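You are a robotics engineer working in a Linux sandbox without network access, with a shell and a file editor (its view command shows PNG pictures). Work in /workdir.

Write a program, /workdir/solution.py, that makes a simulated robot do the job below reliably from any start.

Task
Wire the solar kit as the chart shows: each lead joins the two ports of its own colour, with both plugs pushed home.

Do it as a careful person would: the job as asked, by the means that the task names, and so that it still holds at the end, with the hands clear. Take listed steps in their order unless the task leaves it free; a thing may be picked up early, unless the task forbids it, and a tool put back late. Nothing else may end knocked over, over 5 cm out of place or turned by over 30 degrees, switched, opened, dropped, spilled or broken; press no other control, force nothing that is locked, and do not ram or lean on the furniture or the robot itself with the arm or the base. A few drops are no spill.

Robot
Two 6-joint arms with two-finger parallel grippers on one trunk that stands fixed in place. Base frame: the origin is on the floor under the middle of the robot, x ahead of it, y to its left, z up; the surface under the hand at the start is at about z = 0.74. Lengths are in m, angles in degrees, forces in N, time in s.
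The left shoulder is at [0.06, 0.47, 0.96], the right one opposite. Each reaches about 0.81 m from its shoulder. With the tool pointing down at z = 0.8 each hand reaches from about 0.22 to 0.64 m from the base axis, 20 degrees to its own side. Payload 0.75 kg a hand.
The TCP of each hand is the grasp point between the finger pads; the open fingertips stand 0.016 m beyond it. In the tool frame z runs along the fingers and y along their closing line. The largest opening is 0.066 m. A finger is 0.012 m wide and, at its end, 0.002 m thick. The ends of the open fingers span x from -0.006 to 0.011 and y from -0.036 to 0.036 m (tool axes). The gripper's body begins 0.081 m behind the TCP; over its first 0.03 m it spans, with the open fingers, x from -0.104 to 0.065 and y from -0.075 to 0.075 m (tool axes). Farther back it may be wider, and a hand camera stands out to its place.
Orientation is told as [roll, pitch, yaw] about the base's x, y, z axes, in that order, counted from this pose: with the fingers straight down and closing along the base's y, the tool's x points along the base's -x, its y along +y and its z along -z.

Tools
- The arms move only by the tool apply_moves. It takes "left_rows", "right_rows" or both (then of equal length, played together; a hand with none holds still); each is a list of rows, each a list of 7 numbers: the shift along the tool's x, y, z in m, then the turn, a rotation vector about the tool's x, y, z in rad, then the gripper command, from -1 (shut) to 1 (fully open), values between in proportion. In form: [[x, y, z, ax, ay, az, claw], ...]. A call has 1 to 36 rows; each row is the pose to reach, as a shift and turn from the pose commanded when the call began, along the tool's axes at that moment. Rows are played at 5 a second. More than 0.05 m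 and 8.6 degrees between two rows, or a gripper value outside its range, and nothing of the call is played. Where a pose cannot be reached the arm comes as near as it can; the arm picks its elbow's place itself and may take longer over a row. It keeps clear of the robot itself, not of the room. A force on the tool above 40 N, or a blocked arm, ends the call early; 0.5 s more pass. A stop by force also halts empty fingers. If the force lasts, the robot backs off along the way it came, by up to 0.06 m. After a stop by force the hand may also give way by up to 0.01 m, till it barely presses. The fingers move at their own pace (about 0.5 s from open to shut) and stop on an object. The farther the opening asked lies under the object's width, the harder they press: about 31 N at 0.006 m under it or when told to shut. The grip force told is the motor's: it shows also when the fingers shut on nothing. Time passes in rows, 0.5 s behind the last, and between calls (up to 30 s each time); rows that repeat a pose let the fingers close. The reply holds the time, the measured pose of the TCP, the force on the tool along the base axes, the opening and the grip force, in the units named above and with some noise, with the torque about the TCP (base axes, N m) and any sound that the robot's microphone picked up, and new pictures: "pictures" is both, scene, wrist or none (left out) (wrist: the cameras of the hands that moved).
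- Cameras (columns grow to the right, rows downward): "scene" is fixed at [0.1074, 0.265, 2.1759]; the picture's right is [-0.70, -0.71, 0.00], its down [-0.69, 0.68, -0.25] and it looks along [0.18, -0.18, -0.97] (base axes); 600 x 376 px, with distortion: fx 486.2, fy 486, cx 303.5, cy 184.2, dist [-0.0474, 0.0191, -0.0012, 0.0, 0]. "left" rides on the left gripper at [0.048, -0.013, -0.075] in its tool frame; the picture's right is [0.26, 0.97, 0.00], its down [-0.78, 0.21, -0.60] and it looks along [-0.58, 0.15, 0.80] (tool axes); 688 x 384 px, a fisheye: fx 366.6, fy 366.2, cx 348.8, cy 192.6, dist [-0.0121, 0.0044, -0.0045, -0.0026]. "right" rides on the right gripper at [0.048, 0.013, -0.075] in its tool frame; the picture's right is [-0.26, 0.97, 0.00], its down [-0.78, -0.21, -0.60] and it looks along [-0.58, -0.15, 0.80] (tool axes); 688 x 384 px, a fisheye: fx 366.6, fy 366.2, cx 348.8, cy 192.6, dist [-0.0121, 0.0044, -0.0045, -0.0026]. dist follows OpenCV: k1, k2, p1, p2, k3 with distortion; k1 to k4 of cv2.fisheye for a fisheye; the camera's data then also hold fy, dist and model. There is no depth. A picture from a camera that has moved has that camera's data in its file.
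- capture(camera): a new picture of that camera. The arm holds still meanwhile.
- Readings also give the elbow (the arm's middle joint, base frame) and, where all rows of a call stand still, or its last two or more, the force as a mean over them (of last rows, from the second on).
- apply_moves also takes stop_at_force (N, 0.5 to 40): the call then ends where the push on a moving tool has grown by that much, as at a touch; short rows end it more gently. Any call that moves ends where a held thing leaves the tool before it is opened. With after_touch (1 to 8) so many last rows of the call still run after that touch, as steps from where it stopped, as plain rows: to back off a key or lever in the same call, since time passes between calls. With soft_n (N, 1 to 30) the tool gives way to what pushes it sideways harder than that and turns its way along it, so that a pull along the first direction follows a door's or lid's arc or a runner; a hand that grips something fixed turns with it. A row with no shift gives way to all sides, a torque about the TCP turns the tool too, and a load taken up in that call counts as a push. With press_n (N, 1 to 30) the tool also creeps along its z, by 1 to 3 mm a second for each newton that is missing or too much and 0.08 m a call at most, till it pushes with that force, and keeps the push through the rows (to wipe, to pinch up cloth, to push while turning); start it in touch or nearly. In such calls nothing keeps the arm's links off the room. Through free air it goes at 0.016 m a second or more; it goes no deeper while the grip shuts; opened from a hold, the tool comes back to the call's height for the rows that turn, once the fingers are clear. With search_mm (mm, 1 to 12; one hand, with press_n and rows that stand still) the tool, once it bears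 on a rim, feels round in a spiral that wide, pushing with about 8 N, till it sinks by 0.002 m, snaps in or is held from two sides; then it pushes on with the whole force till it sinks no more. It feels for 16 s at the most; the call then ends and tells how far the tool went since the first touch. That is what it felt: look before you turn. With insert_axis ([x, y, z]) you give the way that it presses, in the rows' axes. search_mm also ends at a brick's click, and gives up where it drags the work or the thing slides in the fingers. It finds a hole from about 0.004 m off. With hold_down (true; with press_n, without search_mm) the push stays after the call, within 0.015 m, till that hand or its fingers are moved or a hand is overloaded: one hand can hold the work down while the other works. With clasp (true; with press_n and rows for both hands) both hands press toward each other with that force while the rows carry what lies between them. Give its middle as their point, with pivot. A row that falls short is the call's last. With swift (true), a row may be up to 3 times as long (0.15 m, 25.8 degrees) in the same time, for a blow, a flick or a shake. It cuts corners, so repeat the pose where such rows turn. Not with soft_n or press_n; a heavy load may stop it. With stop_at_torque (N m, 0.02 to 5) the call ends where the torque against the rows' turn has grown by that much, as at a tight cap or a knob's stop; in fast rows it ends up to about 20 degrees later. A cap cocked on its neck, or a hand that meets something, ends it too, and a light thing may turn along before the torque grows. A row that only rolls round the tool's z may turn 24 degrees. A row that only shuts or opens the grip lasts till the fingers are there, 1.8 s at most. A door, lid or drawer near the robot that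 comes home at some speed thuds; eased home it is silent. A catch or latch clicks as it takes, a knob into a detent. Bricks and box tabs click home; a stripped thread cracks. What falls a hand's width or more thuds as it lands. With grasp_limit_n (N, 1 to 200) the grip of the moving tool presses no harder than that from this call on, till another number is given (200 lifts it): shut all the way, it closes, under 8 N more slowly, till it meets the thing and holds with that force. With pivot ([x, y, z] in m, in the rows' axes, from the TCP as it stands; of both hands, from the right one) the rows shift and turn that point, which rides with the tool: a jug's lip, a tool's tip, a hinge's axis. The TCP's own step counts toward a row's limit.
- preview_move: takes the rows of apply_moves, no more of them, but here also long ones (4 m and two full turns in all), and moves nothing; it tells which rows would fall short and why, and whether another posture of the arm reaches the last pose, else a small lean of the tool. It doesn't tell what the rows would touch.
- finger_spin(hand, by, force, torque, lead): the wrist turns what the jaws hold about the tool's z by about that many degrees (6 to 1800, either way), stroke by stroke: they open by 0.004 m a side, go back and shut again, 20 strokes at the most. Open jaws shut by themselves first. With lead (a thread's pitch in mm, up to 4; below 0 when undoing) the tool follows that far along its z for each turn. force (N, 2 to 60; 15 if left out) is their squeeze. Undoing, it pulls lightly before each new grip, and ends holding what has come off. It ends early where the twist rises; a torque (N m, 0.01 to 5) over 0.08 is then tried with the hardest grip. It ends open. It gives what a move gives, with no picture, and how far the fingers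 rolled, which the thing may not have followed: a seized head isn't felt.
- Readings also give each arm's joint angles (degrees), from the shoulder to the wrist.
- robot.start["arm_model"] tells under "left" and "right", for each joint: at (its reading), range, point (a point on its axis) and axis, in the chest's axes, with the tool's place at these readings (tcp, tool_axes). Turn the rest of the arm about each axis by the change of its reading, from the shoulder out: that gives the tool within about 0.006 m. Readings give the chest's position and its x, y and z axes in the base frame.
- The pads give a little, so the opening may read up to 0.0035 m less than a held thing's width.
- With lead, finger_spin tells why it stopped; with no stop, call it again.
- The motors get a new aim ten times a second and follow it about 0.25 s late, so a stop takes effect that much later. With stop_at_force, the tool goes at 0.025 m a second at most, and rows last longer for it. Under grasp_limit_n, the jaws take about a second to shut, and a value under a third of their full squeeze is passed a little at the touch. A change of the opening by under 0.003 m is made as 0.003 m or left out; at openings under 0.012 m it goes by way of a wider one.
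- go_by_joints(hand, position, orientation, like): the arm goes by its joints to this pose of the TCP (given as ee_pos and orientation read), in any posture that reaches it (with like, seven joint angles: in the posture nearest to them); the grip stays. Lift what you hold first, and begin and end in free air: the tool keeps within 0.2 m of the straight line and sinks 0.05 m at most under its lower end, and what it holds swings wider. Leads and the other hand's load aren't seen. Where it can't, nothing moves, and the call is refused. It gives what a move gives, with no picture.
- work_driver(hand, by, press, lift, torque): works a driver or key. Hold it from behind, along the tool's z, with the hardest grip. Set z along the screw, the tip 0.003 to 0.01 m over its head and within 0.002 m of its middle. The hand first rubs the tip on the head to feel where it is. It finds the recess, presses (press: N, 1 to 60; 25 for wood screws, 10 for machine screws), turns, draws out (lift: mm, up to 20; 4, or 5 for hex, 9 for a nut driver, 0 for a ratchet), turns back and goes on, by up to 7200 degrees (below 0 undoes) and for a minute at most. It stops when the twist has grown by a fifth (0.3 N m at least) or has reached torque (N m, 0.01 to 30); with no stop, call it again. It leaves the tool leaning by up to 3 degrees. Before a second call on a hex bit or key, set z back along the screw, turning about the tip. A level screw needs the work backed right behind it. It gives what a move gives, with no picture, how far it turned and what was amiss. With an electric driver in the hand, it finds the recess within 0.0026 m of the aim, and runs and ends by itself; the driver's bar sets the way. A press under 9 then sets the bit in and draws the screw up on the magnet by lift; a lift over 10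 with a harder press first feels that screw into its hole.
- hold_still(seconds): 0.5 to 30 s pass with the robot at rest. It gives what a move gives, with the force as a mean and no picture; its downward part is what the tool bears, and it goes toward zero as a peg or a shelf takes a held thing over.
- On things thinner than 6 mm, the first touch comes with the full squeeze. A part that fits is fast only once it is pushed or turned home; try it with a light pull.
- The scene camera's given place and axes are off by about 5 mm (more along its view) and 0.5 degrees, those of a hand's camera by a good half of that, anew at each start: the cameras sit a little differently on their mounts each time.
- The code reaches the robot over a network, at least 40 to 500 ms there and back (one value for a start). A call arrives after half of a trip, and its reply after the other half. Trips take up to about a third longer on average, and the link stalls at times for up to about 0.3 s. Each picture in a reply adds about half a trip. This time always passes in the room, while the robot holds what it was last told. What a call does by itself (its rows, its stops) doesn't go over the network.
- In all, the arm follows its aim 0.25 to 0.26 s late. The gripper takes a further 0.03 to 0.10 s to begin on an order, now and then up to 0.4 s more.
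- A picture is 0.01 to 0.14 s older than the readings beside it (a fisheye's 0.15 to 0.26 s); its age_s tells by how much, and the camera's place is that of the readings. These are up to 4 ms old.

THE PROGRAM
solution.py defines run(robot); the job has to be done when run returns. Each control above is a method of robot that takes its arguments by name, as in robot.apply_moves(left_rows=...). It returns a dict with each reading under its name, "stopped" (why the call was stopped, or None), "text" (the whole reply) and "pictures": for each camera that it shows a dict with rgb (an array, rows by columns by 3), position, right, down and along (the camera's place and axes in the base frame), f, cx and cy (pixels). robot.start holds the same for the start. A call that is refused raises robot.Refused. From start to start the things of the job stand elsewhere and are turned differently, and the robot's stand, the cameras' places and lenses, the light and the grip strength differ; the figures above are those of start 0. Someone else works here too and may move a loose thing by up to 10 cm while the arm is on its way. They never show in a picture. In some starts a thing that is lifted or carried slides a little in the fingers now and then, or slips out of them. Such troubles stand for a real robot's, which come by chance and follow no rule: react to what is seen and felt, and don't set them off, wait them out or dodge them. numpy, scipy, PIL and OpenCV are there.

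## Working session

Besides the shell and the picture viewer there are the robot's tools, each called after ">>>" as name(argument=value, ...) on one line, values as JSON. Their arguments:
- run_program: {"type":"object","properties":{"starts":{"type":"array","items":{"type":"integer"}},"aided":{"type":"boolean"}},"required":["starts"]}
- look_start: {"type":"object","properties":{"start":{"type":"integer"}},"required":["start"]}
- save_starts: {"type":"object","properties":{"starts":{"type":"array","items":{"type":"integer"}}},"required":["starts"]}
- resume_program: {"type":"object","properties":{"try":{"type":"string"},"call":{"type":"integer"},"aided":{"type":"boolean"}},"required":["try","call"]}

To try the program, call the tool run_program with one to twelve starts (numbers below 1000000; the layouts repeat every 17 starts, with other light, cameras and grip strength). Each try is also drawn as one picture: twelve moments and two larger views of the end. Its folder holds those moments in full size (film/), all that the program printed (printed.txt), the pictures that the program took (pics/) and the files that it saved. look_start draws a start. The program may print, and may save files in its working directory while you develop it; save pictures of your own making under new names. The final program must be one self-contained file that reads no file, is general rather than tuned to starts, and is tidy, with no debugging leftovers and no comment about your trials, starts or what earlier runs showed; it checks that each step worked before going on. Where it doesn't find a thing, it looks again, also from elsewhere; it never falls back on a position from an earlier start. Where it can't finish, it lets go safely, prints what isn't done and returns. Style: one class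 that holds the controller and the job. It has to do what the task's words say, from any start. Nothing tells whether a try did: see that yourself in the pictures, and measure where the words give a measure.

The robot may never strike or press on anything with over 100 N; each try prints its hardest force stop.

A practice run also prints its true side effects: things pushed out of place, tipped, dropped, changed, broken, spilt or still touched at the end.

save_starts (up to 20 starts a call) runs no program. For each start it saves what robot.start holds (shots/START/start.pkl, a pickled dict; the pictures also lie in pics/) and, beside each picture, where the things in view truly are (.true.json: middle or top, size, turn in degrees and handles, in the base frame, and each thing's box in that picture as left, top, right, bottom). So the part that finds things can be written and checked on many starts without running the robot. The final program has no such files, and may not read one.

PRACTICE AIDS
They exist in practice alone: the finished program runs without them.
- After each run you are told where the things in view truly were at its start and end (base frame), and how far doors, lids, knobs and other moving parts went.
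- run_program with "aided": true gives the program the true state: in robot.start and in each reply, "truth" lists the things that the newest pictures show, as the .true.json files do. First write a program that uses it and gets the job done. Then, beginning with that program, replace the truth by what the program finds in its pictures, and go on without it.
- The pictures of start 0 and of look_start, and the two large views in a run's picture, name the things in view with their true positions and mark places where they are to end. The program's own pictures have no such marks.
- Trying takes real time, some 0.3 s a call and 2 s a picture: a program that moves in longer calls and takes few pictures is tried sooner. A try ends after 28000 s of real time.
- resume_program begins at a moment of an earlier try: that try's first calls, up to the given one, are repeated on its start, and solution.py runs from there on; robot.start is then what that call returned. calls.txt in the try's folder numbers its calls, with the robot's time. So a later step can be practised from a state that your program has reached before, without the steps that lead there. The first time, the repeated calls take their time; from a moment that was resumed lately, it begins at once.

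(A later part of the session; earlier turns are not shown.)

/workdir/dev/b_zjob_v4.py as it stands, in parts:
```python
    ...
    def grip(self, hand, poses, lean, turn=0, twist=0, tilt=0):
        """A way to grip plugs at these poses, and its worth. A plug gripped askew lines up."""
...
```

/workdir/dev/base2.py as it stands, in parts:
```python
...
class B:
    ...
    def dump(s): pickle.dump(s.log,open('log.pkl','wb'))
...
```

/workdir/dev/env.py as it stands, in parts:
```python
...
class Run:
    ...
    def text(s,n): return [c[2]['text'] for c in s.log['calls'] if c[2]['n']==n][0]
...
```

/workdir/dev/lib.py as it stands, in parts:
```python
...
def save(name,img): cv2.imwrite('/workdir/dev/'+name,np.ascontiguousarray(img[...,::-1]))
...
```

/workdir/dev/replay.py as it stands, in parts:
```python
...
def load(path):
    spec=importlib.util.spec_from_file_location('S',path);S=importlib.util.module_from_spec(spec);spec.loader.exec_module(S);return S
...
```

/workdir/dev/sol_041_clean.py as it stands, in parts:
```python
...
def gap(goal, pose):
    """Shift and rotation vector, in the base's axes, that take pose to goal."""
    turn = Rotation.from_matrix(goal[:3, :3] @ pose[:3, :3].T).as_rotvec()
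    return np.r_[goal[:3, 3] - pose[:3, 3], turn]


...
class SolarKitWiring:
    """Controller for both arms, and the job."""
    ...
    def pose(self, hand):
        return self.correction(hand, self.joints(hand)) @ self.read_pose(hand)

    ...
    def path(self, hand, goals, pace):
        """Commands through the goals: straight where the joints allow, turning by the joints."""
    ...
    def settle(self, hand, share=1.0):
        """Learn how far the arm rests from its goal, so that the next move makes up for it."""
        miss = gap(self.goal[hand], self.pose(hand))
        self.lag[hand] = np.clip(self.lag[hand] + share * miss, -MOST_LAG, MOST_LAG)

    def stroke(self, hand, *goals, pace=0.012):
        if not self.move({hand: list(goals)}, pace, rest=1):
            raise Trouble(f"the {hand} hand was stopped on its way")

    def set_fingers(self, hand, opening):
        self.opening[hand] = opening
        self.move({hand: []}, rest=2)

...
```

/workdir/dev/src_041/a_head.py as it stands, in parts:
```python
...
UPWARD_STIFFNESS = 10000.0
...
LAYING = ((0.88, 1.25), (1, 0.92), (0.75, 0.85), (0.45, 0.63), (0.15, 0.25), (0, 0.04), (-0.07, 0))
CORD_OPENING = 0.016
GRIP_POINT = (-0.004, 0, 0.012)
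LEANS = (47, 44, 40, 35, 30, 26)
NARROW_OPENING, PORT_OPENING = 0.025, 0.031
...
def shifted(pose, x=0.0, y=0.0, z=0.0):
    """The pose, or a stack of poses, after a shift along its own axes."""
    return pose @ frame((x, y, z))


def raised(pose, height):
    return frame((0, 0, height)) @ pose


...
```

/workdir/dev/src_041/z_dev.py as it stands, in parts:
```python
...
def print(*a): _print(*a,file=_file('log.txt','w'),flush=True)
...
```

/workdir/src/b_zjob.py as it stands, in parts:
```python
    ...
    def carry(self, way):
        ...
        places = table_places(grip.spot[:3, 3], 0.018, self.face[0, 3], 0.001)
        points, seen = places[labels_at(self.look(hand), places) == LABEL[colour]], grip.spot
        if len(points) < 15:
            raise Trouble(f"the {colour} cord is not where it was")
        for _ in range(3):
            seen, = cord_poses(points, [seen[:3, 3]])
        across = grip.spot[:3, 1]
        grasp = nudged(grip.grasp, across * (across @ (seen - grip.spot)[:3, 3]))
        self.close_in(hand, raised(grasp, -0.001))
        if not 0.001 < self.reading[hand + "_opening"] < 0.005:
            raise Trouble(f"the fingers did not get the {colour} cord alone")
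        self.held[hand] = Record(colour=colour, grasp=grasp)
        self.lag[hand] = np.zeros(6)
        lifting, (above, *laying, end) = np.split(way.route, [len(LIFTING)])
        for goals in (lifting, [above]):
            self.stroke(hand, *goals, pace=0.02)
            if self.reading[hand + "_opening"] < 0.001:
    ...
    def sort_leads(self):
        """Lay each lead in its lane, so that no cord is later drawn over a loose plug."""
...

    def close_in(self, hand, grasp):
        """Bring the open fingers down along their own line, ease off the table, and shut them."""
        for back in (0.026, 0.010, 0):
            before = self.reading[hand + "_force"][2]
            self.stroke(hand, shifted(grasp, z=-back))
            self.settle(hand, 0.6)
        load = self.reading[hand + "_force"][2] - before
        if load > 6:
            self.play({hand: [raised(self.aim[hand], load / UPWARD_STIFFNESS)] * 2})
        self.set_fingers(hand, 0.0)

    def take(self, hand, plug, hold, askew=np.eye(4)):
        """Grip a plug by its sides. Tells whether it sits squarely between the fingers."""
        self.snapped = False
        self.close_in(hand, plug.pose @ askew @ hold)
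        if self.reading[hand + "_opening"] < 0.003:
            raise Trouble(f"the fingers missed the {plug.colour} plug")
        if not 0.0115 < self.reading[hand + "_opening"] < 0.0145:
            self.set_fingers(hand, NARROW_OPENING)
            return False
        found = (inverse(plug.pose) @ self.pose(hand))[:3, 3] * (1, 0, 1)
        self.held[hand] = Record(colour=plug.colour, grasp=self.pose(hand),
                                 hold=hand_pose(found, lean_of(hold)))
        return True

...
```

```bash
cd /workdir && cat > dev/picof.py <<'E'
import sys,glob,os,json
import numpy as np
r=sys.argv[1]
caps=[int(l.split()[0]) for l in open(f'runs/{r}/calls.txt') if l[0].isdigit() and l.split()[-1]=='capture']
pics=sorted([p for p in glob.glob(f'runs/{r}/pics/*.png') if not os.path.basename(p).startswith('000')],key=lambda p:int(os.path.basename(p).split('_')[0]))
print(len(caps),len(pics))
for c in sys.argv[2:]:
    p=pics[caps.index(int(c))]; j=json.load(open(p[:-4]+'.json'))
    print(c,os.path.basename(p),{k:(np.round(v,3).tolist()) for k,v in j.items() if k in('position','along')})
E
python dev/picof.py 041_start354 139 178 225 240 282 300 318 337; python dev/picof.py 041_start353 112 131 159 177; cat dev/replay.py
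```

```text
270 270
139 168_left.png {'position': [0.33, 0.118, 1.127], 'along': [0.145, -0.34, -0.929]}
178 211_left.png {'position': [0.314, 0.249, 0.883], 'along': [-0.478, 0.37, -0.796]}
225 262_left.png {'position': [0.215, 0.353, 0.883], 'along': [0.552, -0.177, -0.815]}
240 278_left.png {'position': [0.227, 0.337, 0.883], 'along': [0.57, -0.064, -0.819]}
282 323_left.png {'position': [0.225, 0.332, 0.883], 'along': [0.463, 0.338, -0.819]}
300 342_left.png {'position': [0.274, 0.398, 0.89], 'along': [-0.132, 0.131, -0.982]}
318 361_left.png {'position': [0.214, 0.369, 0.882], 'along': [0.53, 0.23, -0.816]}
337 381_left.png {'position': [0.284, 0.433, 0.878], 'along': [-0.367, 0.548, -0.752]}
229 229
112 138_right.png {'position': [0.251, -0.332, 0.883], 'along': [0.542, 0.284, -0.791]}
131 160_right.png {'position': [0.315, -0.292, 0.882], 'along': [-0.413, -0.426, -0.805]}
159 192_right.png {'position': [0.249, -0.438, 0.88], 'along': [0.497, 0.329, -0.803]}
177 211_right.png {'position': [0.242, -0.424, 0.879], 'along': [0.467, 0.372, -0.802]}
# replay.py RUN... : calibrate from the run's pictures, and store its sweeps' camera data
import sys,glob,os,json,pickle,importlib.util,numpy as np,cv2
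from types import SimpleNamespace as NS
from PIL import Image
def load(path):
    spec=importlib.util.spec_from_file_location('S',path);S=importlib.util.module_from_spec(spec);spec.loader.exec_module(S);return S
def pictures(r):
    fs=sorted(glob.glob(f'/workdir/runs/{r}/pics/*.png'),key=lambda p:int(os.path.basename(p).split('_')[0]))
    out=[]
    for f in fs:
        n,h=os.path.basename(f)[:-4].split('_')
        if h!='scene' and int(n)>0: out.append(NS(n=int(n),hand=h,file=f,data=json.load(open(f[:-4]+'.json'))))
    return out
def cam(p):
    from scipy.spatial.transform import Rotation
    m=np.eye(4); m[:3,:3]=Rotation.from_matrix(np.array([p['right'],p['down'],p['along']]).T).as_matrix(); m[:3,3]=p['position']; return m
START=pickle.load(open('/workdir/shots/200/start.pkl','rb'))
def wiring(S):
    w=S.SolarKitWiring(NS(start=dict(START)))
    w._mount={h:S.inverse(w.read_pose(h))@cam(START['pictures'][h]) for h in S.HANDS}
    return w
def view(S,w,p):
    ang=S.solve_joints(w.arm[p.hand],cam(p.data)@S.inverse(w._mount[p.hand]))
    j=np.zeros(7); j[S.JOINTS]=np.degrees(ang); w.reading[p.hand+'_joint angles']=j
    v=w.take_in(p.hand,dict(p.data,rgb=np.asarray(Image.open(p.file).convert('RGB')))); v.n=p.n
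    return v
if __name__=='__main__':
    S=load('/workdir/dev/sol_032_clean.py')
    for r in sys.argv[1:]:
        P=pictures(r); w=wiring(S); high=[p.data['position'][2]>1.08 for p in P]
        for p in P[:high.index(True)]:
            if w.note_rings(view(S,w,p)): w.calibrate()
        sure=[p for c in S.COLOURS for p in w.ports_of(c) if p.seen>1]
        w.plan_lanes(np.median([p.along for p in sure]))
        sweeps=[];i=0
        while i<len(P):
            if all(high[i:i+8]) and i+8<=len(P): sweeps.append((P[i:i+8],P[i+8] if i+8<len(P) else None)); i+=8
            else: i+=1
        pickle.dump(dict(state={k:v for k,v in vars(w).items() if k not in('robot','reading')},sweeps=sweeps),open(f'/workdir/runs/{r}/replay.pkl','wb'))
        print(r,len(sure),w.face[:3,3].round(4),len(sweeps),flush=True)
```

```bash
cd /workdir && python - <<'E'
import glob,os
from PIL import Image, ImageDraw
L=[('354',211),('354',262),('354',278),('354',323),('354',342),('354',361),('354',381),('353',138),('353',192)]
W,H=560,312
o=Image.new('RGB',(3*W,3*H))
for i,(r,n) in enumerate(L):
    f=glob.glob(f'runs/041_start{r}/pics/{n:03d}_*.png')[0]
    im=Image.open(f).convert('RGB').resize((W,H),Image.LANCZOS)
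    ImageDraw.Draw(im).text((2,2),r+' '+os.path.basename(f),fill='cyan')
    o.paste(im,(i%3*W,i//3*H))
o.save('dev/o.png')
E
```

```text
(no output)
```

View /workdir/dev/o.png

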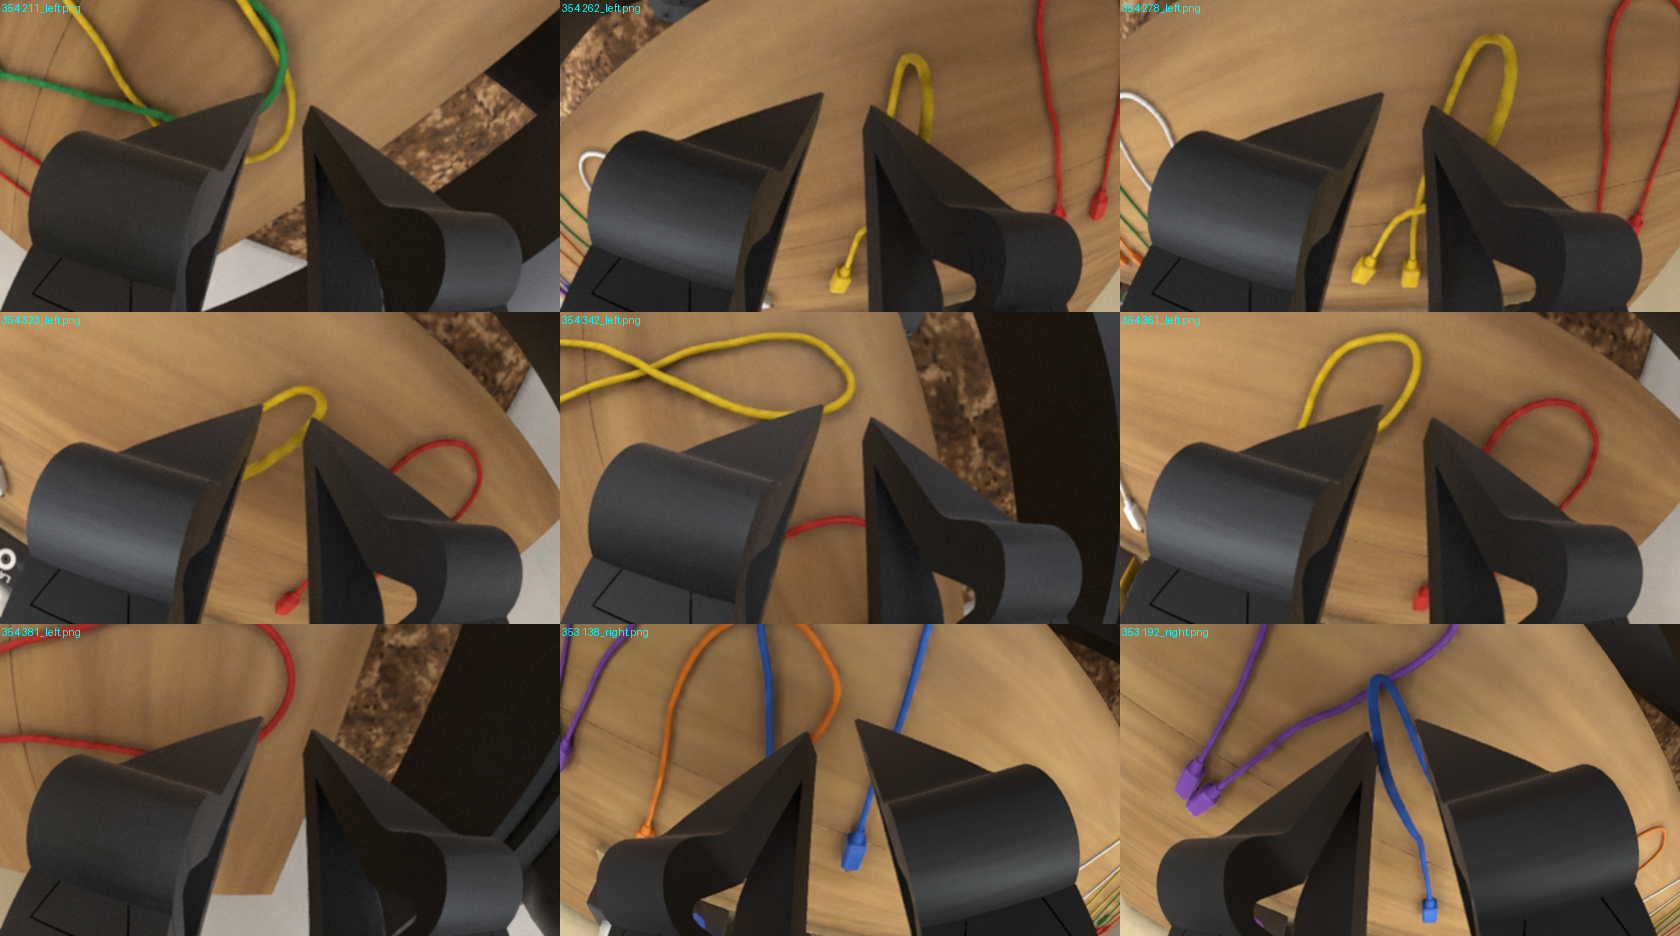

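```bash
cd /workdir && cat build.sh src/z_dev.py; grep -n "def cord_hold" -A12 src/a_*.py; python dev/replay.py 041_start354 041_start353; sed -n '264,272p' runs/041_start354/calls.txt;  sed -n '96,102p' runs/041_start353/calls.txt
```

```text
#!/bin/sh
# usage: build.sh [extra files]   (no argument: the clean program)
cd /workdir && cat src/[ab]_*.py "$@" > solution.py && python -m py_compile solution.py && wc -l solution.py


# ======================= development wrapper
import pickle as _pickle, time as _time, traceback as _tb, sys as _sys, os as _os
np.set_printoptions(linewidth=220,suppress=True,precision=1)
_LOG=dict(calls=[],views=[],fits=[],events=[])
_print=print; _files={}
def _file(name,mode):
    if name not in _files: _files[name]=open(name,mode)
    return _files[name]
def print(*a): _print(*a,file=_file('log.txt','w'),flush=True)
class _Abort(Exception): pass
class _Robot:
    def __init__(s,r): s.r=r; s.start=r.start; s.Refused=r.Refused; s.n=0; s.truth=[]
    def __getattr__(s,name):
        f=getattr(s.r,name)
        def call(**k):
            try: rep=f(**k)
            finally: s.n+=1
            s.truth=rep.get('truth',[])
            _LOG['calls'].append((name,k,{'n':s.n,**{a:b for a,b in rep.items() if a!='pictures'}}))
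            if name=='capture':
                p=rep['pictures'][k['camera']]
                f2=_file('pics.pkl','wb'); _LOG.setdefault('index',{})[s.n]=f2.tell()
                _pickle.dump(dict(p,rgb=cv2.imencode('.png',np.asarray(p['rgb'],np.uint8))[1],truth=s.truth),f2); f2.flush()
            return rep
        return call
def _say(w,*a): print('%3d %5.0f'%(w.robot.n,w.reading['t']),*a)
def _extra(r): return [l.replace('the force on the tool passed its limit at','force').split('(the read')[0].split('; the comm')[0][:90] for l in r['text'].split('\n') if not l.startswith(('left_','right_','t:','chest','left joints','right joints','stops so far','taken','truth'))] or ''
def _wrap(name,before=None,after=None):
    if not hasattr(SolarKitWiring,name): return
    f=getattr(SolarKitWiring,name)
    def g(w,*a,**k):
        if before: before(w,*a,**k)
        r=f(w,*a,**k)
        if after: after(w,r,*a,**k)
        return r
    setattr(SolarKitWiring,name,g)
def _callers():
    f=_sys._getframe(2); out=[]
    while f:
        if not f.f_code.co_name.startswith(('_','<')) and f.f_code.co_name not in ('g','move','stroke'): out.append(f.f_code.co_name)
        f=f.f_back
    return out
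def _state(w,hand):
    m=gap(w.goal[hand],w.pose(hand)); r=w.reading
    return '%s P%s miss%s F%s op %.1f'%(hand[0],(w.pose(hand)[:3,3]*1000).round(),m[:3]*1000,np.round(r[hand+'_force']),r[hand+'_opening']*1000)
def _view(w,v,hand,*a,**k):
    v.n=w.robot.n; v.tool=w.pose(hand)
    _LOG['views'].append({k:x for k,x in vars(v).items() if k in ('n','hand','pose','read','joints','lens','focal','middle','tool')})
    _LOG['views'][-1].update(caller=_callers()[0],face=w.face,seated=[(p.colour,w.home(p)) for p in w.ports if p.grip])
_wrap('look',after=_view)
def _moved(w,ok,goals,*a,**k):
    caller=_callers()[0]
    for hand in goals:
        if caller=='line_up' and hand in w.held:
            s,c=w.pin_at(hand,w._port); w._trail.append('%.1f(%.1f,%.1f)'%(s*1000,*(c*1000)))
        if caller!='press' and (not ok or caller in _VERBOSE or _extra(w.reading)): _say(w,'    ',caller,_state(w,hand),_extra(w.reading))
_VERBOSE={'set_fingers'}
_wrap('move',after=_moved)
def _pressed(w,r,hand,port,short,across,force,down=0):
    s,c=w.pin_at(hand,port); t=w.reading['text']
    T=[t for t in w.robot.truth if t['name']==port.colour+' plug' and np.linalg.norm(t['centre']-w.held_pose(hand)[:3,3])<0.02]
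    w._trail.append('F%d%+.0f:%.1f(%.1f,%.1f)[%.0f]%s%s'%(force,-down,s*1000,*(c*1000),np.linalg.norm(w.reading[hand+'_force']),'t%d/%d'%(T[0]['tilt'],round(T[0]['centre'][2]*1000)-782) if T else '',_extra(w.reading)))
    if force==0: _say(w,'     push',' '.join(w._trail[3:] if w._trail[0][0]!='F' else w._trail)); w._trail=[]
_wrap('press',after=_pressed)
def _logfit(name):
    f=globals()[name]
    def g(view,colour,guess,*a,**k):
        r=f(view,colour,guess,*a,**k); caller=_sys._getframe(1).f_code.co_name
        if caller in ('best_fit','<genexpr>','fit_held'): return r
        _LOG['fits'].append(dict(n=getattr(view,'n',None) or _W.robot.n,caller=caller,colour=colour,guess=guess,pose=r.pose,score=r.score))
        if caller!='find_plugs':
            d=gap(inverse(guess)@r.pose,np.eye(4)); print('%3d       '%_W.robot.n,'    fit',caller,colour,'%.2f'%r.score,d[:3]*1000,np.degrees(d[3:]),_true(r))
        return r
    globals()[name]=g
_logfit('fit_plug'); _logfit('best_fit'); _logfit('fit_held')
def _true(p):
    T=[t for t in _W.robot.truth if t['name']==p.colour+' plug']
    if not T: return ''
    t=min(T,key=lambda t:np.linalg.norm(t['centre']-p.pose[:3,3])); return 'true%s yaw%+.0f tilt%d'%(((t['centre']-p.pose[:3,3])*1000).round(),(t['yaw']-heading(p.pose))%180-90,t['tilt'])
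_pp=lambda p:'%s(%.0f,%.0f,%.0f)%.2f/%.2f'%(p.colour[:3],p.pose[0,3]*1000,p.pose[1,3]*1000,heading(p.pose),p.score,getattr(p,'crowding',0))
_lean=lambda h:np.degrees(np.arctan2(h[0,2],-h[2,2]))
_wrap('scan',after=lambda w,plugs,colour,slant:_say(w,'  scan',colour,slant,(w.whereabouts[colour][:2]*1000).round(),' '.join(map(_pp,plugs))))
_wrap('pick',before=lambda w,p,g,*a,**k:_say(w,'PICK',g.hand,_pp(p),'lean %.0f twist %d worth %.1f'%(_lean(g.hold),g.twist,g.worth)))
def _traced(w,r,views):
    _LOG['events'].append(dict(kind='sweep',n=w.robot.n,views=[v.n for v in views],leads={c:vars(l) for c,l in w.leads.items()}))
    _say(w,'  sweep',' '.join('%s(%.0f,%.0f|%.0f%s)'%(c[:3],*(w.whereabouts[c][:2]*1000),l.along.max()*1000,'*'*bool(w.is_in_lane(l))+'<'*len(l.buried)) for c,l in w.leads.items()))
_wrap('trace',after=_traced)
def _carry(w,way):
    g=way.grip; _save(w)
    _LOG['events'].append(dict(kind='carry',n=w.robot.n,hand=g.hand,colour=g.lead.colour,spot=g.spot,grasp=g.grasp,route=way.route))
    _say(w,'CARRY',g.hand,g.lead.colour,'at',(g.spot[:2,3]*1000).round(),'%.0f'%heading(g.pinch),'len %.0f'%(g.length*1000),'to',(way.route[-1][:2,3]*1000).round(),'worth %.1f/%.1f'%(g.worth,way.worth))
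_wrap('carry',before=_carry)
_wrap('rearrange',before=lambda w,port,whole:_say(w,'REARRANGE',port.colour,whole))
_wrap('put_back',before=lambda w,hand:_say(w,'PUT BACK',hand))
def _ins(w,hand,port):
    w._port=port; w._trail=[]; _say(w,'INSERT',hand,port.colour,'%.0f'%(port.along*1000),'roll %.0f worth %.1f'%w.roll_for(hand,w.held[hand].hold,port))
_wrap('insert',before=_ins)
def _again(word):
    def f(w,port,**k): w._port=port; w._trail=[]; _say(w,word,port.colour)
    return f
_wrap('push_again',before=_again('AGAIN'))
def _depth(w,port):
    T=[t for t in w.robot.truth if t['name']==port.colour+' plug' and np.linalg.norm(t['centre']-w.home(port)[:3,3])<0.02]
    return 'x%d/%d/%d'%(round(T[0]['centre'][0]*1000),T[0]['yaw'],T[0]['tilt']) if T else 'x?'
def _firm(w,port):
    if not getattr(w,'_firming',0): w._firming=1; _save(w)
    w._port=port; w._trail=[]
_wrap('firm_up',before=_firm,after=lambda w,r,port:_say(w,'FIRMED',port.colour,'%.0f'%(port.along*1000),0,w._was,'->',_depth(w,port)))
_wrap('inspect',after=lambda w,r,port:setattr(w,'_was',_depth(w,port)+' seen %.1f'%(1000*distance(r.pose,w.home(port)))))
def _drawn(w,*a): _say(w,'     DRAW',' '.join(w._trail)); w._trail=[]
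_wrap('draw_out',after=_drawn)
_wrap('leave',after=lambda w,r,hand,port,*a:_say(w,'WIRED' if port.home else 'STARTED' if port.grip else 'EMPTY',port.colour))
def _sorted(w,*a): w._sorted=True
_wrap('wire_all',before=_sorted)
def _held_picture(w,r,hand,port,*a):
    if r and _HELD_PICTURE:
        v=w.look(hand); _LOG['events'].append(dict(kind='snap',n=w.robot.n,hand=hand,colour=port.colour,home=w.home(port),tool=w.pose(hand),hold=w.held[hand].hold))
_HELD_PICTURE=False
_wrap('push',after=_held_picture)
def _cal(w,*a):
    _say(w,'CAL',len(w.sightings),w.face[:3,3]*1000,'%.2f'%heading(w.face),' '.join('%s%d/%d'%(p.colour[:3],round(float(p.along)*1000),p.seen) for p in sorted(w.ports,key=lambda p:-p.along)))
_wrap('survey_kit',after=_cal)
def _save(w):
    if _SCENE: w.robot.capture(camera='scene')
    _pickle.dump({k:v for k,v in vars(w).items() if k not in ('robot','reading')},open('ck_%d.pkl'%w.robot.n,'wb'))
def _checkpoint(w,*a):
    _save(w); _say(w,'== ADVANCE',*a)
    w._steps=getattr(w,'_steps',0)+1
    if w._steps-1.5*sum(p.home for p in w.ports)>_PATIENCE: raise _Abort()
_SCENE=True; _PATIENCE=14
_wrap('advance',before=_checkpoint)
def run(robot):
    global _W
    t=_time.process_time(); print(_time.ctime()); _W=w=SolarKitWiring(_Robot(robot))
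    if robot.start['t']>1:
        name=open('/workdir/dev/resume.txt').read().strip(); vars(w).update(_pickle.load(open(name,'rb'))); w._steps=1.5*sum(p.home for p in w.ports)
        w.robot.n=int(name.split('ck_')[1][:-4])
    try: globals().get('experiment',(lambda w:(getattr(w,'_sorted',0) or w.attempt(w.sort_leads),w.wire_all(),w.park('left'),w.park('right'))) if w.ports else SolarKitWiring.run)(w)
    except Exception: print(_tb.format_exc())
    _cal(w); print(_time.ctime(),'cpu %.0f'%(_time.process_time()-t),'wired',sum(p.home for p in w.ports))
    _print('wired',sum(p.home for p in w.ports),'t %.0f'%w.reading['t'],'steps',getattr(w,'_steps',0))
    w.robot.capture(camera='scene')
    _LOG['end']=dict(face=w.face,errors=w.errors,ports=[vars(p) for p in w.ports],sightings=[vars(s) for s in w.sightings])
    _pickle.dump(_LOG,open('log.pkl','wb'))
src/a_head.py:180:def cord_hold(lean, yaw, tilt):
src/a_head.py-181-    """Tool pose, in a lying cord's frame, with the fingertips on the table astride the cord."""
src/a_head.py-182-    hold = turned(tilt, 0, yaw) @ hand_pose((0, 0, 0), lean)
src/a_head.py-183-    tip = carried(hold, np.add(FINGERTIP, (FINGER_WIDTH * (0.5 + 0.5 * np.sign(lean)), 0, 0)))
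src/a_head.py-184-    lower_finger = abs(hold[2, 1]) * (CORD_OPENING / 2 + FINGER_THICKNESS)
src/a_head.py-185-    return nudged(hold, (0, 0, TABLE - CORD_LYING + lower_finger) - tip)
src/a_head.py-186-
src/a_head.py-187-
src/a_head.py-188-# ---------------------------------------------------------------- arms
src/a_head.py-189-
src/a_head.py-190-def read_arm(model, chest):
src/a_head.py-191-    tool = np.eye(4)
src/a_head.py-192-    tool[:3, :3] = Rotation.from_matrix(np.array(model["tool_axes"]).T).as_matrix()
041_start354 14 [0.543 0.    0.782] 19
041_start353 14 [0.5379 0.     0.782 ] 13
264 539.3 s apply_moves
265 540.7 s apply_moves
266 542.3 s apply_moves
267 544.0 s apply_moves
268 545.7 s apply_moves
269 549.0 s apply_moves
270 549.3 s capture
271 549.8 s capture
272 552.5 s apply_moves
96 198.0 s apply_moves
97 199.9 s apply_moves
98 201.4 s apply_moves
99 204.9 s apply_moves
100 205.2 s capture
101 205.8 s capture
102 208.6 s apply_moves
```

```bash
cd /workdir && cat > dev/x_touch.py <<'E'


import pickle as _pickle
np.set_printoptions(linewidth=220,suppress=True,precision=1)
def run(robot):
    import sys
    w=SolarKitWiring(robot)
    class _U(_pickle.Unpickler):
        pass
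    st=_pickle.load(open(open('/workdir/dev/resume.txt').read().strip(),'rb'))
    for k in ('errors','face','middle','ports','sightings','lanes','whereabouts'): setattr(w,k,st[k])
    play=w.play
    def logged(commands,**k):
        f=sys._getframe(1); names=[]
        while f: names.append(f.f_code.co_name); f=f.f_back
        ok=play(commands,**k)
        if 'close_in' in names:
            for h in commands:
                r=w.reading
                print('   ',h[0],'rows',len(commands[h]),'goal',w.goal[h][:3,3]*1000,'miss',gap(w.goal[h],w.pose(h))[:3]*1000,'lag',w.lag[h][:3]*1000,'F',np.round(r[h+'_force']),'op %.1f'%(1000*r[h+'_opening']),r['stopped'] or '')
        return ok
    w.play=logged
    carry=w.carry; count=[0]
    def c(way):
        count[0]+=1
        if count[0]>5: raise KeyboardInterrupt
        print('CARRY',way.grip.hand,way.grip.lead.colour,way.grip.spot[:3,3]*1000,'tool z',way.grip.grasp[:3,2]*100)
        carry(way)
    w.carry=c
    try: w.sort_leads()
    except KeyboardInterrupt: pass
E
python - <<'E'
import pickle
for r in ('041_start354','041_start353'):
    D=pickle.load(open(f'/workdir/runs/{r}/replay.pkl','rb')); s=D['state']
    pickle.dump({k:s[k] for k in ('errors','face','middle','ports','sightings','lanes','whereabouts')},open(f'/workdir/runs/{r}/cal.pkl','wb'))
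E
echo /workdir/runs/041_start354/cal.pkl > dev/resume.txt; ./build.sh dev/x_touch.py
```

```text
1569 solution.py
```

>>> resume_program(try="041_start354", call=267)

```text
start 354: the program ran to its end; ended at 702 s after 105 calls; force stops 3, the hardest at 45 N; side effects: none; picture: runs/042_start354/film.png
truly, at the start (base frame, m): yellow lead middle [0.328, 0.305, 0.744]; yellow plug middle [0.455, 0.305, 0.747], turned -109.0 degrees; yellow plug middle [0.443, 0.24, 0.747], turned -105.0 degrees; red lead middle [0.35, -0.115, 0.743]; red plug middle [0.475, -0.086, 0.747], turned -91.0 degrees; red plug middle [0.474, -0.146, 0.747], turned -91.0 degrees; white lead middle [0.338, 0.008, 0.743]; white plug middle [0.463, 0.038, 0.747], turned -90.0 degrees; white plug middle [0.463, -0.022, 0.747], turned -90.0 degrees; orange lead middle [0.349, -0.406, 0.743]; orange plug middle [0.476, -0.39, 0.747], turned -96.0 degrees; orange plug middle [0.47, -0.449, 0.747], turned -96.0 degrees; green lead middle [0.348, 0.328, 0.745]; green plug middle [0.443, 0.416, 0.747], turned -64.0 degrees; green plug middle [0.47, 0.364, 0.747], turned -61.0 degrees; blue lead middle [0.279, -0.213, 0.743]
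truly, at the end (base frame, m): yellow lead middle [0.315, 0.356, 0.746]; yellow plug middle [0.438, 0.352, 0.747], turned 75.0 degrees; yellow plug middle [0.427, 0.279, 0.747], turned 71.0 degrees; red lead middle [0.319, 0.487, 0.743]; red plug middle [0.445, 0.521, 0.747], turned -86.0 degrees; red plug middle [0.442, 0.47, 0.747], turned -83.0 degrees; white lead middle [0.322, 0.129, 0.743]; white plug middle [0.45, 0.169, 0.747], turned -82.0 degrees; white plug middle [0.444, 0.111, 0.747], turned -84.0 degrees; orange lead middle [0.317, -0.126, 0.743]; orange plug middle [0.441, -0.083, 0.747], turned -86.0 degrees; orange plug middle [0.442, -0.157, 0.747], turned -88.0 degrees; green lead middle [0.328, -0.232, 0.743]; green plug middle [0.451, -0.215, 0.747], turned -91.0 degrees; green plug middle [0.455, -0.232, 0.747], turned -84.0 degrees; blue lead middle [0.32, -0.374, 0.743]
CARRY left yellow [256.9 348.  743. ] tool z [   0.    0. -100.]
the yellow cord is not where it was
CARRY left yellow [270.9 341.  743. ] tool z [   0.    0. -100.]
the yellow cord is not where it was
CARRY left yellow [263.8 365.2 743. ] tool z [   0.    0. -100.]
    l rows 4 goal [265.8 369.1 781. ] miss [-0.5 -1.3 -0.6] lag [-5.4 -2.  -1.3] F [1. 0. 5.] op 15.6 
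    l rows 3 goal [265.8 369.1 765. ] miss [-1.3 -0.5 -1.6] lag [-5.7 -2.8 -1.7] F [ 4. -1.  7.] op 15.6 
    l rows 2 goal [265.8 369.1 755. ] miss [-1.   1.6 -6.6] lag [-6.5 -3.1 -2.6] F [-1.  1.  7.] op 16.3 stopped in row 2 (left hand): the force on the tool passed its limit at 40 N (the readings are from after the stop); the commanded pose is now the measured one
the left hand was stopped on its way
CARRY left yellow [238.4 400.7 743. ] tool z [-31.5  38.9 -86.6]
    l rows 4 goal [251.2 386.3 776.4] miss [-2.1  0.6  0.7] lag [-0.6  0.8 -1.1] F [ 3. -2.  4.] op 16.0 
    l rows 3 goal [246.1 392.5 762.5] miss [-0.9  0.5 -0. ] lag [-1.9  1.1 -0.6] F [ 3. -3.  4.] op 16.0 
    l rows 2 goal [243.  396.4 753.9] miss [-1.5  1.7 -3.2] lag [-2.4  1.5 -0.6] F [ 2. -4. 16.] op 16.3 
    l rows 2 goal [243.  396.4 753.9] miss [-1.5  1.6 -3.2] lag [-3.3  2.5 -2.6] F [ 5. -7. 14.] op 16.3 
    l rows 3 goal [243.  396.4 753.9] miss [ 1.8  4.5 -2.9] lag [-3.3  2.5 -2.6] F [-0. -9. 15.] op 6.5 
the fingers did not get the yellow cord alone
CARRY left yellow [246.3 382.3 743. ] tool z [-22.4  12.9 -96.6]
    l rows 4 goal [255.8 380.9 780.1] miss [-1.9  0.5  1.2] lag [-1.2  0.8 -2.2] F [ 1. -0.  4.] op 16.0 
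    l rows 3 goal [252.3 382.9 764.6] miss [-1.5 -0.2  0.3] lag [-2.3  1.1 -1.5] F [ 3. -1.  4.] op 16.0 
    l rows 2 goal [250.  384.2 755. ] miss [-1.6  0.1 -3. ] lag [-3.2  1.  -1.3] F [ 4. -2. 24.] op 16.0 
    l rows 2 goal [250.  384.2 755. ] miss [-1.6  0.1 -3. ] lag [-4.2  1.  -3.1] F [ 4. -2. 19.] op 16.0 
    l rows 3 goal [250.  384.2 755. ] miss [-0.7  1.5 -2.8] lag [-4.2  1.  -3.1] F [ 3. -5. 13.] op 5.8 
the fingers did not get the yellow cord alone
```

```bash
cd /workdir && python - <<'E'
p='src/b_zjob.py'; s=open(p).read()
old=s[s.index("    def close_in(self, hand, grasp):"):s.index("    def take(self, hand, plug, hold")]
new='''    def close_in(self, hand, grasp, last_steps=(0,)):
        """Bring the open fingers down along their own line, ease off the table, and shut them."""
        for back in (0.026, 0.010):
            self.stroke(hand, shifted(grasp, z=-back))
            self.settle(hand, 0.6)
        unloaded = self.reading[hand + "_force"][2]
        for back in last_steps:
            self.stroke(hand, shifted(grasp, z=-back))
            self.settle(hand, 0.6 / len(last_steps))
            load = self.reading[hand + "_force"][2] - unloaded
            if load > 6:
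                self.play({hand: [raised(self.aim[hand], load / UPWARD_STIFFNESS)] * 2})
                break
        self.set_fingers(hand, 0.0)

'''
s=s.replace(old,new).replace("self.close_in(hand, raised(grasp, -0.001))","self.close_in(hand, raised(grasp, -0.001), FEELING_DOWN)")
open(p,'w').write(s)
p='src/a_head.py'; s=open(p).read()
s=s.replace("CORD_OPENING = 0.016\n","CORD_OPENING = 0.016\nFEELING_DOWN = (0.004, 0.002, 0, -0.0015)\n")
open(p,'w').write(s)
E
sed -i 's/count\[0\]>5/count[0]>12/' dev/x_touch.py; ./build.sh dev/x_touch.py; python dev/replay.py 041_start348 041_start346 041_start349; python - <<'E'
import pickle
for r in ('041_start348','041_start346','041_start349'):
    D=pickle.load(open(f'/workdir/runs/{r}/replay.pkl','rb')); s=D['state']
    pickle.dump({k:s[k] for k in ('errors','face','middle','ports','sightings','lanes','whereabouts')},open(f'/workdir/runs/{r}/cal.pkl','wb'))
E
python dev/pat.py 041_start348 041_start346 041_start349 | cut -c1-500
```

```text
1574 solution.py
041_start348 14 [0.5372 0.     0.782 ] 15
041_start346 14 [0.5279 0.     0.782 ] 12
041_start349 14 [0.5387 0.     0.782 ] 13
041_start348 2@45 2@58 15@74 2@87 14@102 15@130 2@143 15@159 15@187 5@205 2@218 8@227 2@240 8@249 2@262 14@277 8@298 2@311 14@326 2@339 15@355 14@382 15@410 5@430 14@445 5@455 14@470 2@473 5@481 13@495 5@505 13@519 2@522 5@530 14@545 5@555 13@569 6@580 13@594 5@604 13@618 6@629 13@643 5@653 14@668 5@678 14@693 6@704 14@719 5@729 14@744 5@756 14@771 9@783 9@795 9@807 9@819 9@831 9@843 8@854 8@865 2@868 8@877 9@889 9@901 10@914 9@926 9@938

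041_start346 2@24 15@52 15@80 3@94 14@109 15@137 2@150 8@159 2@172 14@187 15@215 8@236 2@249 15@265 2@278 15@294 14@321 2@334 5@342 14@357 5@367 13@381 2@384 5@392 14@407 5@417 16@434 2@437 5@445 14@460 5@470 13@484 6@495 13@509 5@519 13@533 6@544 13@558 5@568 13@582 5@592 14@607 5@617 12@630 6@641 13@655 5@667 14@682 8@693 9@705 9@717 9@729 10@742 9@754 9@766 11@780 2@783 9@793 9@805 9@817 10@830 9@842 9@854

041_start349 2@24 8@45 2@58 14@73 9@95 2@108 15@124 15@152 2@165 15@181 2@194 14@209 15@237 2@250 15@266 10@289 2@302 15@318 14@345 2@358 5@366 14@381 5@391 15@407 2@410 5@418 14@433 5@443 14@458 2@461 5@469 16@486 5@496 14@511 5@521 15@537 6@548 13@562 6@573 14@588 5@598 13@612 5@622 14@637 5@647 14@662 6@673 13@687 5@697 14@712 10@725 9@737 10@750 10@763 9@775 10@788 9@800 8@811 2@814 11@826 8@837 8@848 9@860 9@872 9@884
```

>>> resume_program(try="041_start354", call=267)

```text
start 354: the program ran to its end; ended at 737 s after 109 calls; force stops 0; side effects: none; picture: runs/043_start354/film.png
truly, at the start (base frame, m): yellow lead middle [0.328, 0.305, 0.744]; yellow plug middle [0.455, 0.305, 0.747], turned -109.0 degrees; yellow plug middle [0.443, 0.24, 0.747], turned -105.0 degrees; red lead middle [0.35, -0.115, 0.743]; red plug middle [0.475, -0.086, 0.747], turned -91.0 degrees; red plug middle [0.474, -0.146, 0.747], turned -91.0 degrees; white lead middle [0.338, 0.008, 0.743]; white plug middle [0.463, 0.038, 0.747], turned -90.0 degrees; white plug middle [0.463, -0.022, 0.747], turned -90.0 degrees; orange lead middle [0.349, -0.406, 0.743]; orange plug middle [0.476, -0.39, 0.747], turned -96.0 degrees; orange plug middle [0.47, -0.449, 0.747], turned -96.0 degrees; green lead middle [0.348, 0.328, 0.745]; green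 plug middle [0.443, 0.416, 0.747], turned -64.0 degrees; green plug middle [0.47, 0.364, 0.747], turned -61.0 degrees; blue lead middle [0.279, -0.213, 0.743]
truly, at the end (base frame, m): yellow lead middle [0.331, 0.367, 0.748]; yellow plug middle [0.451, 0.382, 0.747], turned 69.0 degrees; yellow plug middle [0.463, 0.364, 0.747], turned -131.0 degrees; red lead middle [0.324, 0.244, 0.743]; red plug middle [0.452, 0.272, 0.747], turned -90.0 degrees; red plug middle [0.444, 0.216, 0.747], turned -89.0 degrees; white lead middle [0.322, 0.129, 0.743]; white plug middle [0.45, 0.169, 0.747], turned -82.0 degrees; white plug middle [0.444, 0.111, 0.747], turned -84.0 degrees; orange lead middle [0.317, -0.126, 0.743]; orange plug middle [0.441, -0.083, 0.747], turned -86.0 degrees; orange plug middle [0.442, -0.157, 0.747], turned -88.0 degrees; green lead middle [0.328, -0.232, 0.743]; green plug middle [0.451, -0.215, 0.747], turned -91.0 degrees; green plug middle [0.455, -0.232, 0.747], turned -84.0 degrees; blue lead middle [0.32, -0.374, 0.743]
CARRY left yellow [266.5 341.3 743. ] tool z [   0.    0. -100.]
the yellow cord is not where it was
CARRY left yellow [263.8 364.9 743. ] tool z [   0.    0. -100.]
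    l rows 4 goal [265.5 369.6 781. ] miss [-0.8 -1.2  0.2] lag [-4.9 -1.  -2.5] F [ 4. -1.  7.] op 15.6 
    l rows 3 goal [265.5 369.6 765. ] miss [-1.1 -0.5 -0.4] lag [-5.4 -1.7 -2.4] F [ 3. -0.  8.] op 15.6 
    l rows 2 goal [265.5 369.6 759. ] miss [-1.3  0.4 -2.9] lag [-6.1 -2.  -2.6] F [-0.  2. 27.] op 16.3 
    l rows 2 goal [265.5 369.6 759. ] miss [-1.3  0.4 -3. ] lag [-6.3 -1.9 -3.1] F [-0.  1. 22.] op 16.3 
    l rows 3 goal [265.5 369.6 759. ] miss [ 0.2 -0.6 -2.1] lag [-6.3 -1.9 -3.1] F [ 1.  1. 13.] op 0.0 
the fingers did not get the yellow cord alone
CARRY left yellow [237.6 379.1 743. ] tool z [-25.3   5.4 -96.6]
    l rows 4 goal [248.6 388.  780.1] miss [-0.3 -0.1  0.7] lag [-3.9 -2.  -3.3] F [ 2. -0.  5.] op 16.0 
    l rows 3 goal [244.6 388.9 764.6] miss [-1.7 -0.1  0.7] lag [-4.1 -2.  -2.9] F [ 2. -2.  5.] op 16.0 
    l rows 2 goal [243.  389.2 758.8] miss [-1.4 -0.3  0.9] lag [-5.1 -2.1 -2.5] F [ 4. -1. 10.] op 16.0 
    l rows 2 goal [242.5 389.3 756.9] miss [-2.  -0.3 -1.1] lag [-5.3 -2.1 -2.3] F [ 4.  0. 19.] op 15.6 
    l rows 2 goal [242.5 389.3 756.9] miss [-1.9 -0.3 -1.1] lag [-5.6 -2.2 -2.5] F [ 3. -1. 10.] op 15.6 
    l rows 3 goal [242.5 389.3 756.9] miss [-1.5 -0.2 -1.1] lag [-5.6 -2.2 -2.5] F [ 8. -3. 10.] op 2.4 
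CARRY left red [237.1 483.6 743. ] tool z [-22.  -24.3 -94.5]
    l rows 4 goal [246.  491.8 781.4] miss [-2.  -0.5  1.1] lag [-5.  -2.2 -3.4] F [3. 1. 4.] op 16.0 
    l rows 3 goal [242.5 488.  766.3] miss [-0.8 -0.1  1.2] lag [-6.2 -2.5 -2.7] F [3. 2. 5.] op 16.0 
    l rows 2 goal [241.1 486.5 760.6] miss [-0.1 -0.4  0.4] lag [-6.7 -2.6 -2. ] F [3. 2. 5.] op 16.0 
    l rows 2 goal [240.7 486.  758.7] miss [-0.6 -0.6 -0.9] lag [-6.7 -2.6 -2. ] F [ 2.  2. 16.] op 15.6 
    l rows 2 goal [240.7 486.  758.7] miss [-0.5 -0.7 -0.9] lag [-6.8 -2.7 -2.1] F [4. 3. 9.] op 15.6 
    l rows 3 goal [240.7 486.  758.7] miss [-0.4 -0.5 -0.8] lag [-6.8 -2.7 -2.1] F [4. 3. 5.] op 2.7
```

```bash
cd /workdir && echo /workdir/runs/041_start348/cal.pkl > dev/resume.txt; sed -n 19,25p runs/041_start348/calls.txt
```

```text
19 31.1 s apply_moves
20 31.2 s capture
21 32.1 s capture
22 35.9 s apply_moves
23 36.1 s capture
24 36.9 s capture
25 40.4 s apply_moves
```

>>> resume_program(try="041_start348", call=21)

```text
start 348: the program ran to its end; ended at 678 s after 340 calls; force stops 0; side effects: none; picture: runs/044_start348/film.png
truly, at the start (base frame, m): yellow lead middle [0.333, 0.213, 0.743]; yellow plug middle [0.436, 0.289, 0.747], turned -67.0 degrees; yellow plug middle [0.459, 0.233, 0.747], turned -67.0 degrees; red lead middle [0.286, -0.118, 0.743]; red plug middle [0.412, -0.09, 0.747], turned -91.0 degrees; red plug middle [0.411, -0.15, 0.747], turned -91.0 degrees; white lead middle [0.292, 0.011, 0.743]; white plug middle [0.418, 0.008, 0.747], turned -107.0 degrees; white plug middle [0.408, -0.052, 0.747], turned -107.0 degrees; orange lead middle [0.366, -0.492, 0.743]; orange plug middle [0.46, -0.404, 0.747], turned -60.0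 degrees; orange plug middle [0.489, -0.456, 0.747], turned -60.0 degrees; green lead middle [0.305, 0.367, 0.743]; green plug middle [0.417, 0.431, 0.747], turned -74.0 degrees; green plug middle [0.433, 0.373, 0.747], turned -74.0 degrees; blue lead middle [0.361, -0.19, 0.743]
truly, at the end (base frame, m): yellow lead middle [0.312, 0.352, 0.743]; yellow plug middle [0.43, 0.406, 0.747], turned -80.0 degrees; yellow plug middle [0.439, 0.347, 0.747], turned -78.0 degrees; red lead middle [0.316, 0.237, 0.743]; red plug middle [0.433, 0.296, 0.747], turned -75.0 degrees; red plug middle [0.443, 0.229, 0.747], turned -79.0 degrees; white lead middle [0.324, 0.121, 0.743]; white plug middle [0.451, 0.155, 0.747], turned -83.0 degrees; white plug middle [0.443, 0.121, 0.747], turned -77.0 degrees; orange lead middle [0.317, -0.129, 0.743]; orange plug middle [0.437, -0.089, 0.747], turned -84.0 degrees; orange plug middle [0.444, -0.131, 0.747], turned -78.0 degrees; green lead middle [0.327, -0.233, 0.743]; green plug middle [0.449, -0.207, 0.747], turned -88.0 degrees; green plug middle [0.455, -0.243, 0.747], turned -88.0 degrees; blue lead middle [0.317, -0.363, 0.743]
  0.3 -0.2] lag [-4.3  4.4 -1.1] F [ 5. -4. 12.] op 15.8 
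    l rows 2 goal [226.4 332.4 755.6] miss [-1.1  0.3 -0.2] lag [-4.5  4.4 -1.2] F [ 5. -5.  9.] op 15.8 
    l rows 3 goal [226.4 332.4 755.6] miss [-2.7 -1.5 -0.4] lag [-4.5  4.4 -1.2] F [ 5. -2.  9.] op 2.3 
CARRY right green [236.4   5.9 743. ] tool z [-23.1  23.3 -94.5]
    r rows 4 goal [246.4  -1.9 781.4] miss [-1.   4.1  1.6] lag [-1.   2.1 -2.6] F [-3. -9.  4.] op 15.8 
    r rows 3 goal [242.8   1.8 766.3] miss [-0.   2.7  1.4] lag [-1.7  4.5 -1.7] F [ -5. -10.   4.] op 15.8 
    r rows 2 goal [241.4   3.2 760.6] miss [-0.7  2.   0.2] lag [-1.7  6.1 -0.8] F [ -5. -11.   5.] op 15.8 
    r rows 2 goal [240.9   3.7 758.7] miss [-1.5  1.1  0.7] lag [-1.8  6.4 -0.8] F [ -5. -13.   5.] op 15.7 
    r rows 2 goal [240.4   4.2 756.8] miss [-2.4  0.9 -1.2] lag [-2.   6.6 -0.7] F [-2. -8.  6.] op 15.7 
    r rows 2 goal [240.1   4.5 755.4] miss [-2.9  1.1 -2.6] lag [-2.4  6.7 -0.8] F [ -5. -13.  10.] op 15.5 
    r rows 3 goal [240.1   4.5 755.4] miss [-2.7  0.1 -2.2] lag [-2.8  6.9 -1.2] F [ -4. -12.  10.] op 2.5 
CARRY left yellow [229.3 493.9 743. ] tool z [-34.1 -40.8 -84.7]
    l rows 4 goal [243.7 509.3 777.7] miss [ 0.4 -0.1  1.2] lag [-4.1  2.6  0.1] F [2. 2. 5.] op 16.2 
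    l rows 3 goal [238.3 502.8 764.2] miss [-1.4  0.3  1.3] lag [-3.9  2.5  0.9] F [3. 3. 4.] op 16.2 
    l rows 2 goal [236.3 500.3 759.1] miss [-0.7 -0.4  0.5] lag [-4.7  2.6  1.7] F [3. 1. 4.] op 16.2 
    l rows 2 goal [235.6 499.5 757.4] miss [-1.2 -1.1 -0.7] lag [-4.9  2.6  1.8] F [ 2.  2. 13.] op 15.8 
    l rows 2 goal [235.6 499.5 757.4] miss [-1.  -1.1 -0.7] lag [-5.   2.4  1.7] F [ 2.  2. 11.] op 16.0 
    l rows 3 goal [235.6 499.5 757.4] miss [-0.6 -0.7 -0.4] lag [-5.   2.4  1.7] F [4. 4. 6.] op 1.4 
the left hand was stopped on its way
CARRY left yellow [246.  524.2 743. ] tool z [-18.5 -18.1 -96.6]
    l rows 4 goal [252.6 530.2 780.1] miss [-0.2 -1.9 -0.1] lag [-1.8 -0.4 -2.1] F [2. 1. 4.] op 15.5 
    l rows 3 goal [249.7 527.3 764.6] miss [-0.4 -0.4  0.3] lag [-1.9 -1.5 -2.2] F [2. 2. 5.] op 15.5 
    l rows 2 goal [248.6 526.2 758.8] miss [0.3 0.  1. ] lag [-2.1 -1.8 -2. ] F [1. 1. 5.] op 15.5 
    l rows 2 goal [248.2 525.9 756.9] miss [-0.1 -0.3 -0.8] lag [-2.1 -1.8 -1.9] F [ 1.  4. 12.] op 15.7 
    l rows 2 goal [248.2 525.9 756.9] miss [-0.2 -0.4 -0.8] lag [-2.1 -1.8 -2. ] F [0. 2. 9.] op 15.7 
    l rows 3 goal [248.2 525.9 756.9] miss [ 1.1 -1.7 -0.5] lag [-2.1 -1.8 -2. ] F [ 3.  6. 11.] op 2.9
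```

```bash
cd /workdir && python - <<'E'
import re
for blk in open('runs/044_start348/printed.txt').read().split('CARRY')[1:]:
    L=blk.strip().split('\n'); out=[]
    for l in L[1:]:
        m=re.search(r'miss \[(.*?)\].*F \[(.*?)\] op (\S+)',l)
        out.append('%s/%s'%(m[1].split()[2],m[2].split()[2].rstrip('.'))+(' op'+m[3] if float(m[3])<10 else '') if m else '| '+l)
    print(L[0][:70],'\n    ',' '.join(out))
E
diff -r src dev/src_041
```

```text
left yellow [258.4 173.3 743. ] tool z [   0.    0. -100.] 
     0.2/5 0./4 -1.4/4 -0.6/3 -1.6/8 -3.1/12 -3.1/12 -3./13 op2.5
left red [213.1 -95.8 743. ] tool z [-47.2 -52.7 -70.7] 
     -0.5/5 0.8/6 0.1/5 0.9/6 -0.4/6 -1.5/6 -1.4/6 op2.0
right blue [ 279.6 -184.3  743. ] tool z [   0.    0. -100.] 
     -0.6/4 1.8/5 0.2/4 -0.1/5 -1.4/11 -2.9/16 -2.8/14 -2.6/11 op2.0
right orange [ 293.2 -523.7  743. ] tool z [   0.    0. -100.] 
     0.4/6 0.3/5 0.6/5 -0.3/13 -0.2/10 -0.2/12 op2.7
right blue [ 232.8 -345.1  743. ] tool z [-29.5 -40.4 -86.6] 
     1.4/4 1./5 0.3/4 0.1/6 -1.6/16 -1.6/13 -1.6/12 op2.5
right purple [244.8  80.9 743. ] tool z [-24.5  43.6 -86.6] 
     0.4/5 -0.4/5 -0.7/6 -0.7/5 -1.3/5 -2.8/8 -3.3/4 op2.2
left white [212.5  39.5 743. ] tool z [-51.2 -48.8 -70.7] 
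     1.5/4 0./5 0.5/6 0.8/5 -0.5/5 -1.8/6 -1.5/8 op2.2
left green [221.4 337.5 743. ] tool z [-36.8  33.8 -86.6] 
     -0.5/4 1.6/2 1.1/4 -0.2/12 -0.2/9 -0.4/9 op2.3
right green [236.4   5.9 743. ] tool z [-23.1  23.3 -94.5] 
     1.6/4 1.4/4 0.2/5 0.7/5 -1.2/6 -2.6/10 -2.2/10 op2.5
left yellow [229.3 493.9 743. ] tool z [-34.1 -40.8 -84.7] 
     1.2/5 1.3/4 0.5/4 -0.7/13 -0.7/11 -0.4/6 op1.4 | the left hand was stopped on its way
left yellow [246.  524.2 743. ] tool z [-18.5 -18.1 -96.6] 
     -0.1/4 0.3/5 1./5 -0.8/12 -0.8/9 -0.5/11 op2.9
diff -r src/a_head.py dev/src_041/a_head.py
73d72
< FEELING_DOWN = (0.004, 0.002, 0, -0.0015)
diff -r src/b_zjob.py dev/src_041/b_zjob.py
248c248
<         self.close_in(hand, raised(grasp, -0.001), FEELING_DOWN)
---
>         self.close_in(hand, raised(grasp, -0.001))
354c354
<     def close_in(self, hand, grasp, last_steps=(0,)):
---
>     def close_in(self, hand, grasp):
356c356,357
<         for back in (0.026, 0.010):
---
>         for back in (0.026, 0.010, 0):
>             before = self.reading[hand + "_force"][2]
359,366c360,362
<         unloaded = self.reading[hand + "_force"][2]
<         for back in last_steps:
<             self.stroke(hand, shifted(grasp, z=-back))
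<             self.settle(hand, 0.6 / len(last_steps))
<             load = self.reading[hand + "_force"][2] - unloaded
<             if load > 6:
<                 self.play({hand: [raised(self.aim[hand], load / UPWARD_STIFFNESS)] * 2})
<                 break
---
>         load = self.reading[hand + "_force"][2] - before
>         if load > 6:
>             self.play({hand: [raised(self.aim[hand], load / UPWARD_STIFFNESS)] * 2})
```

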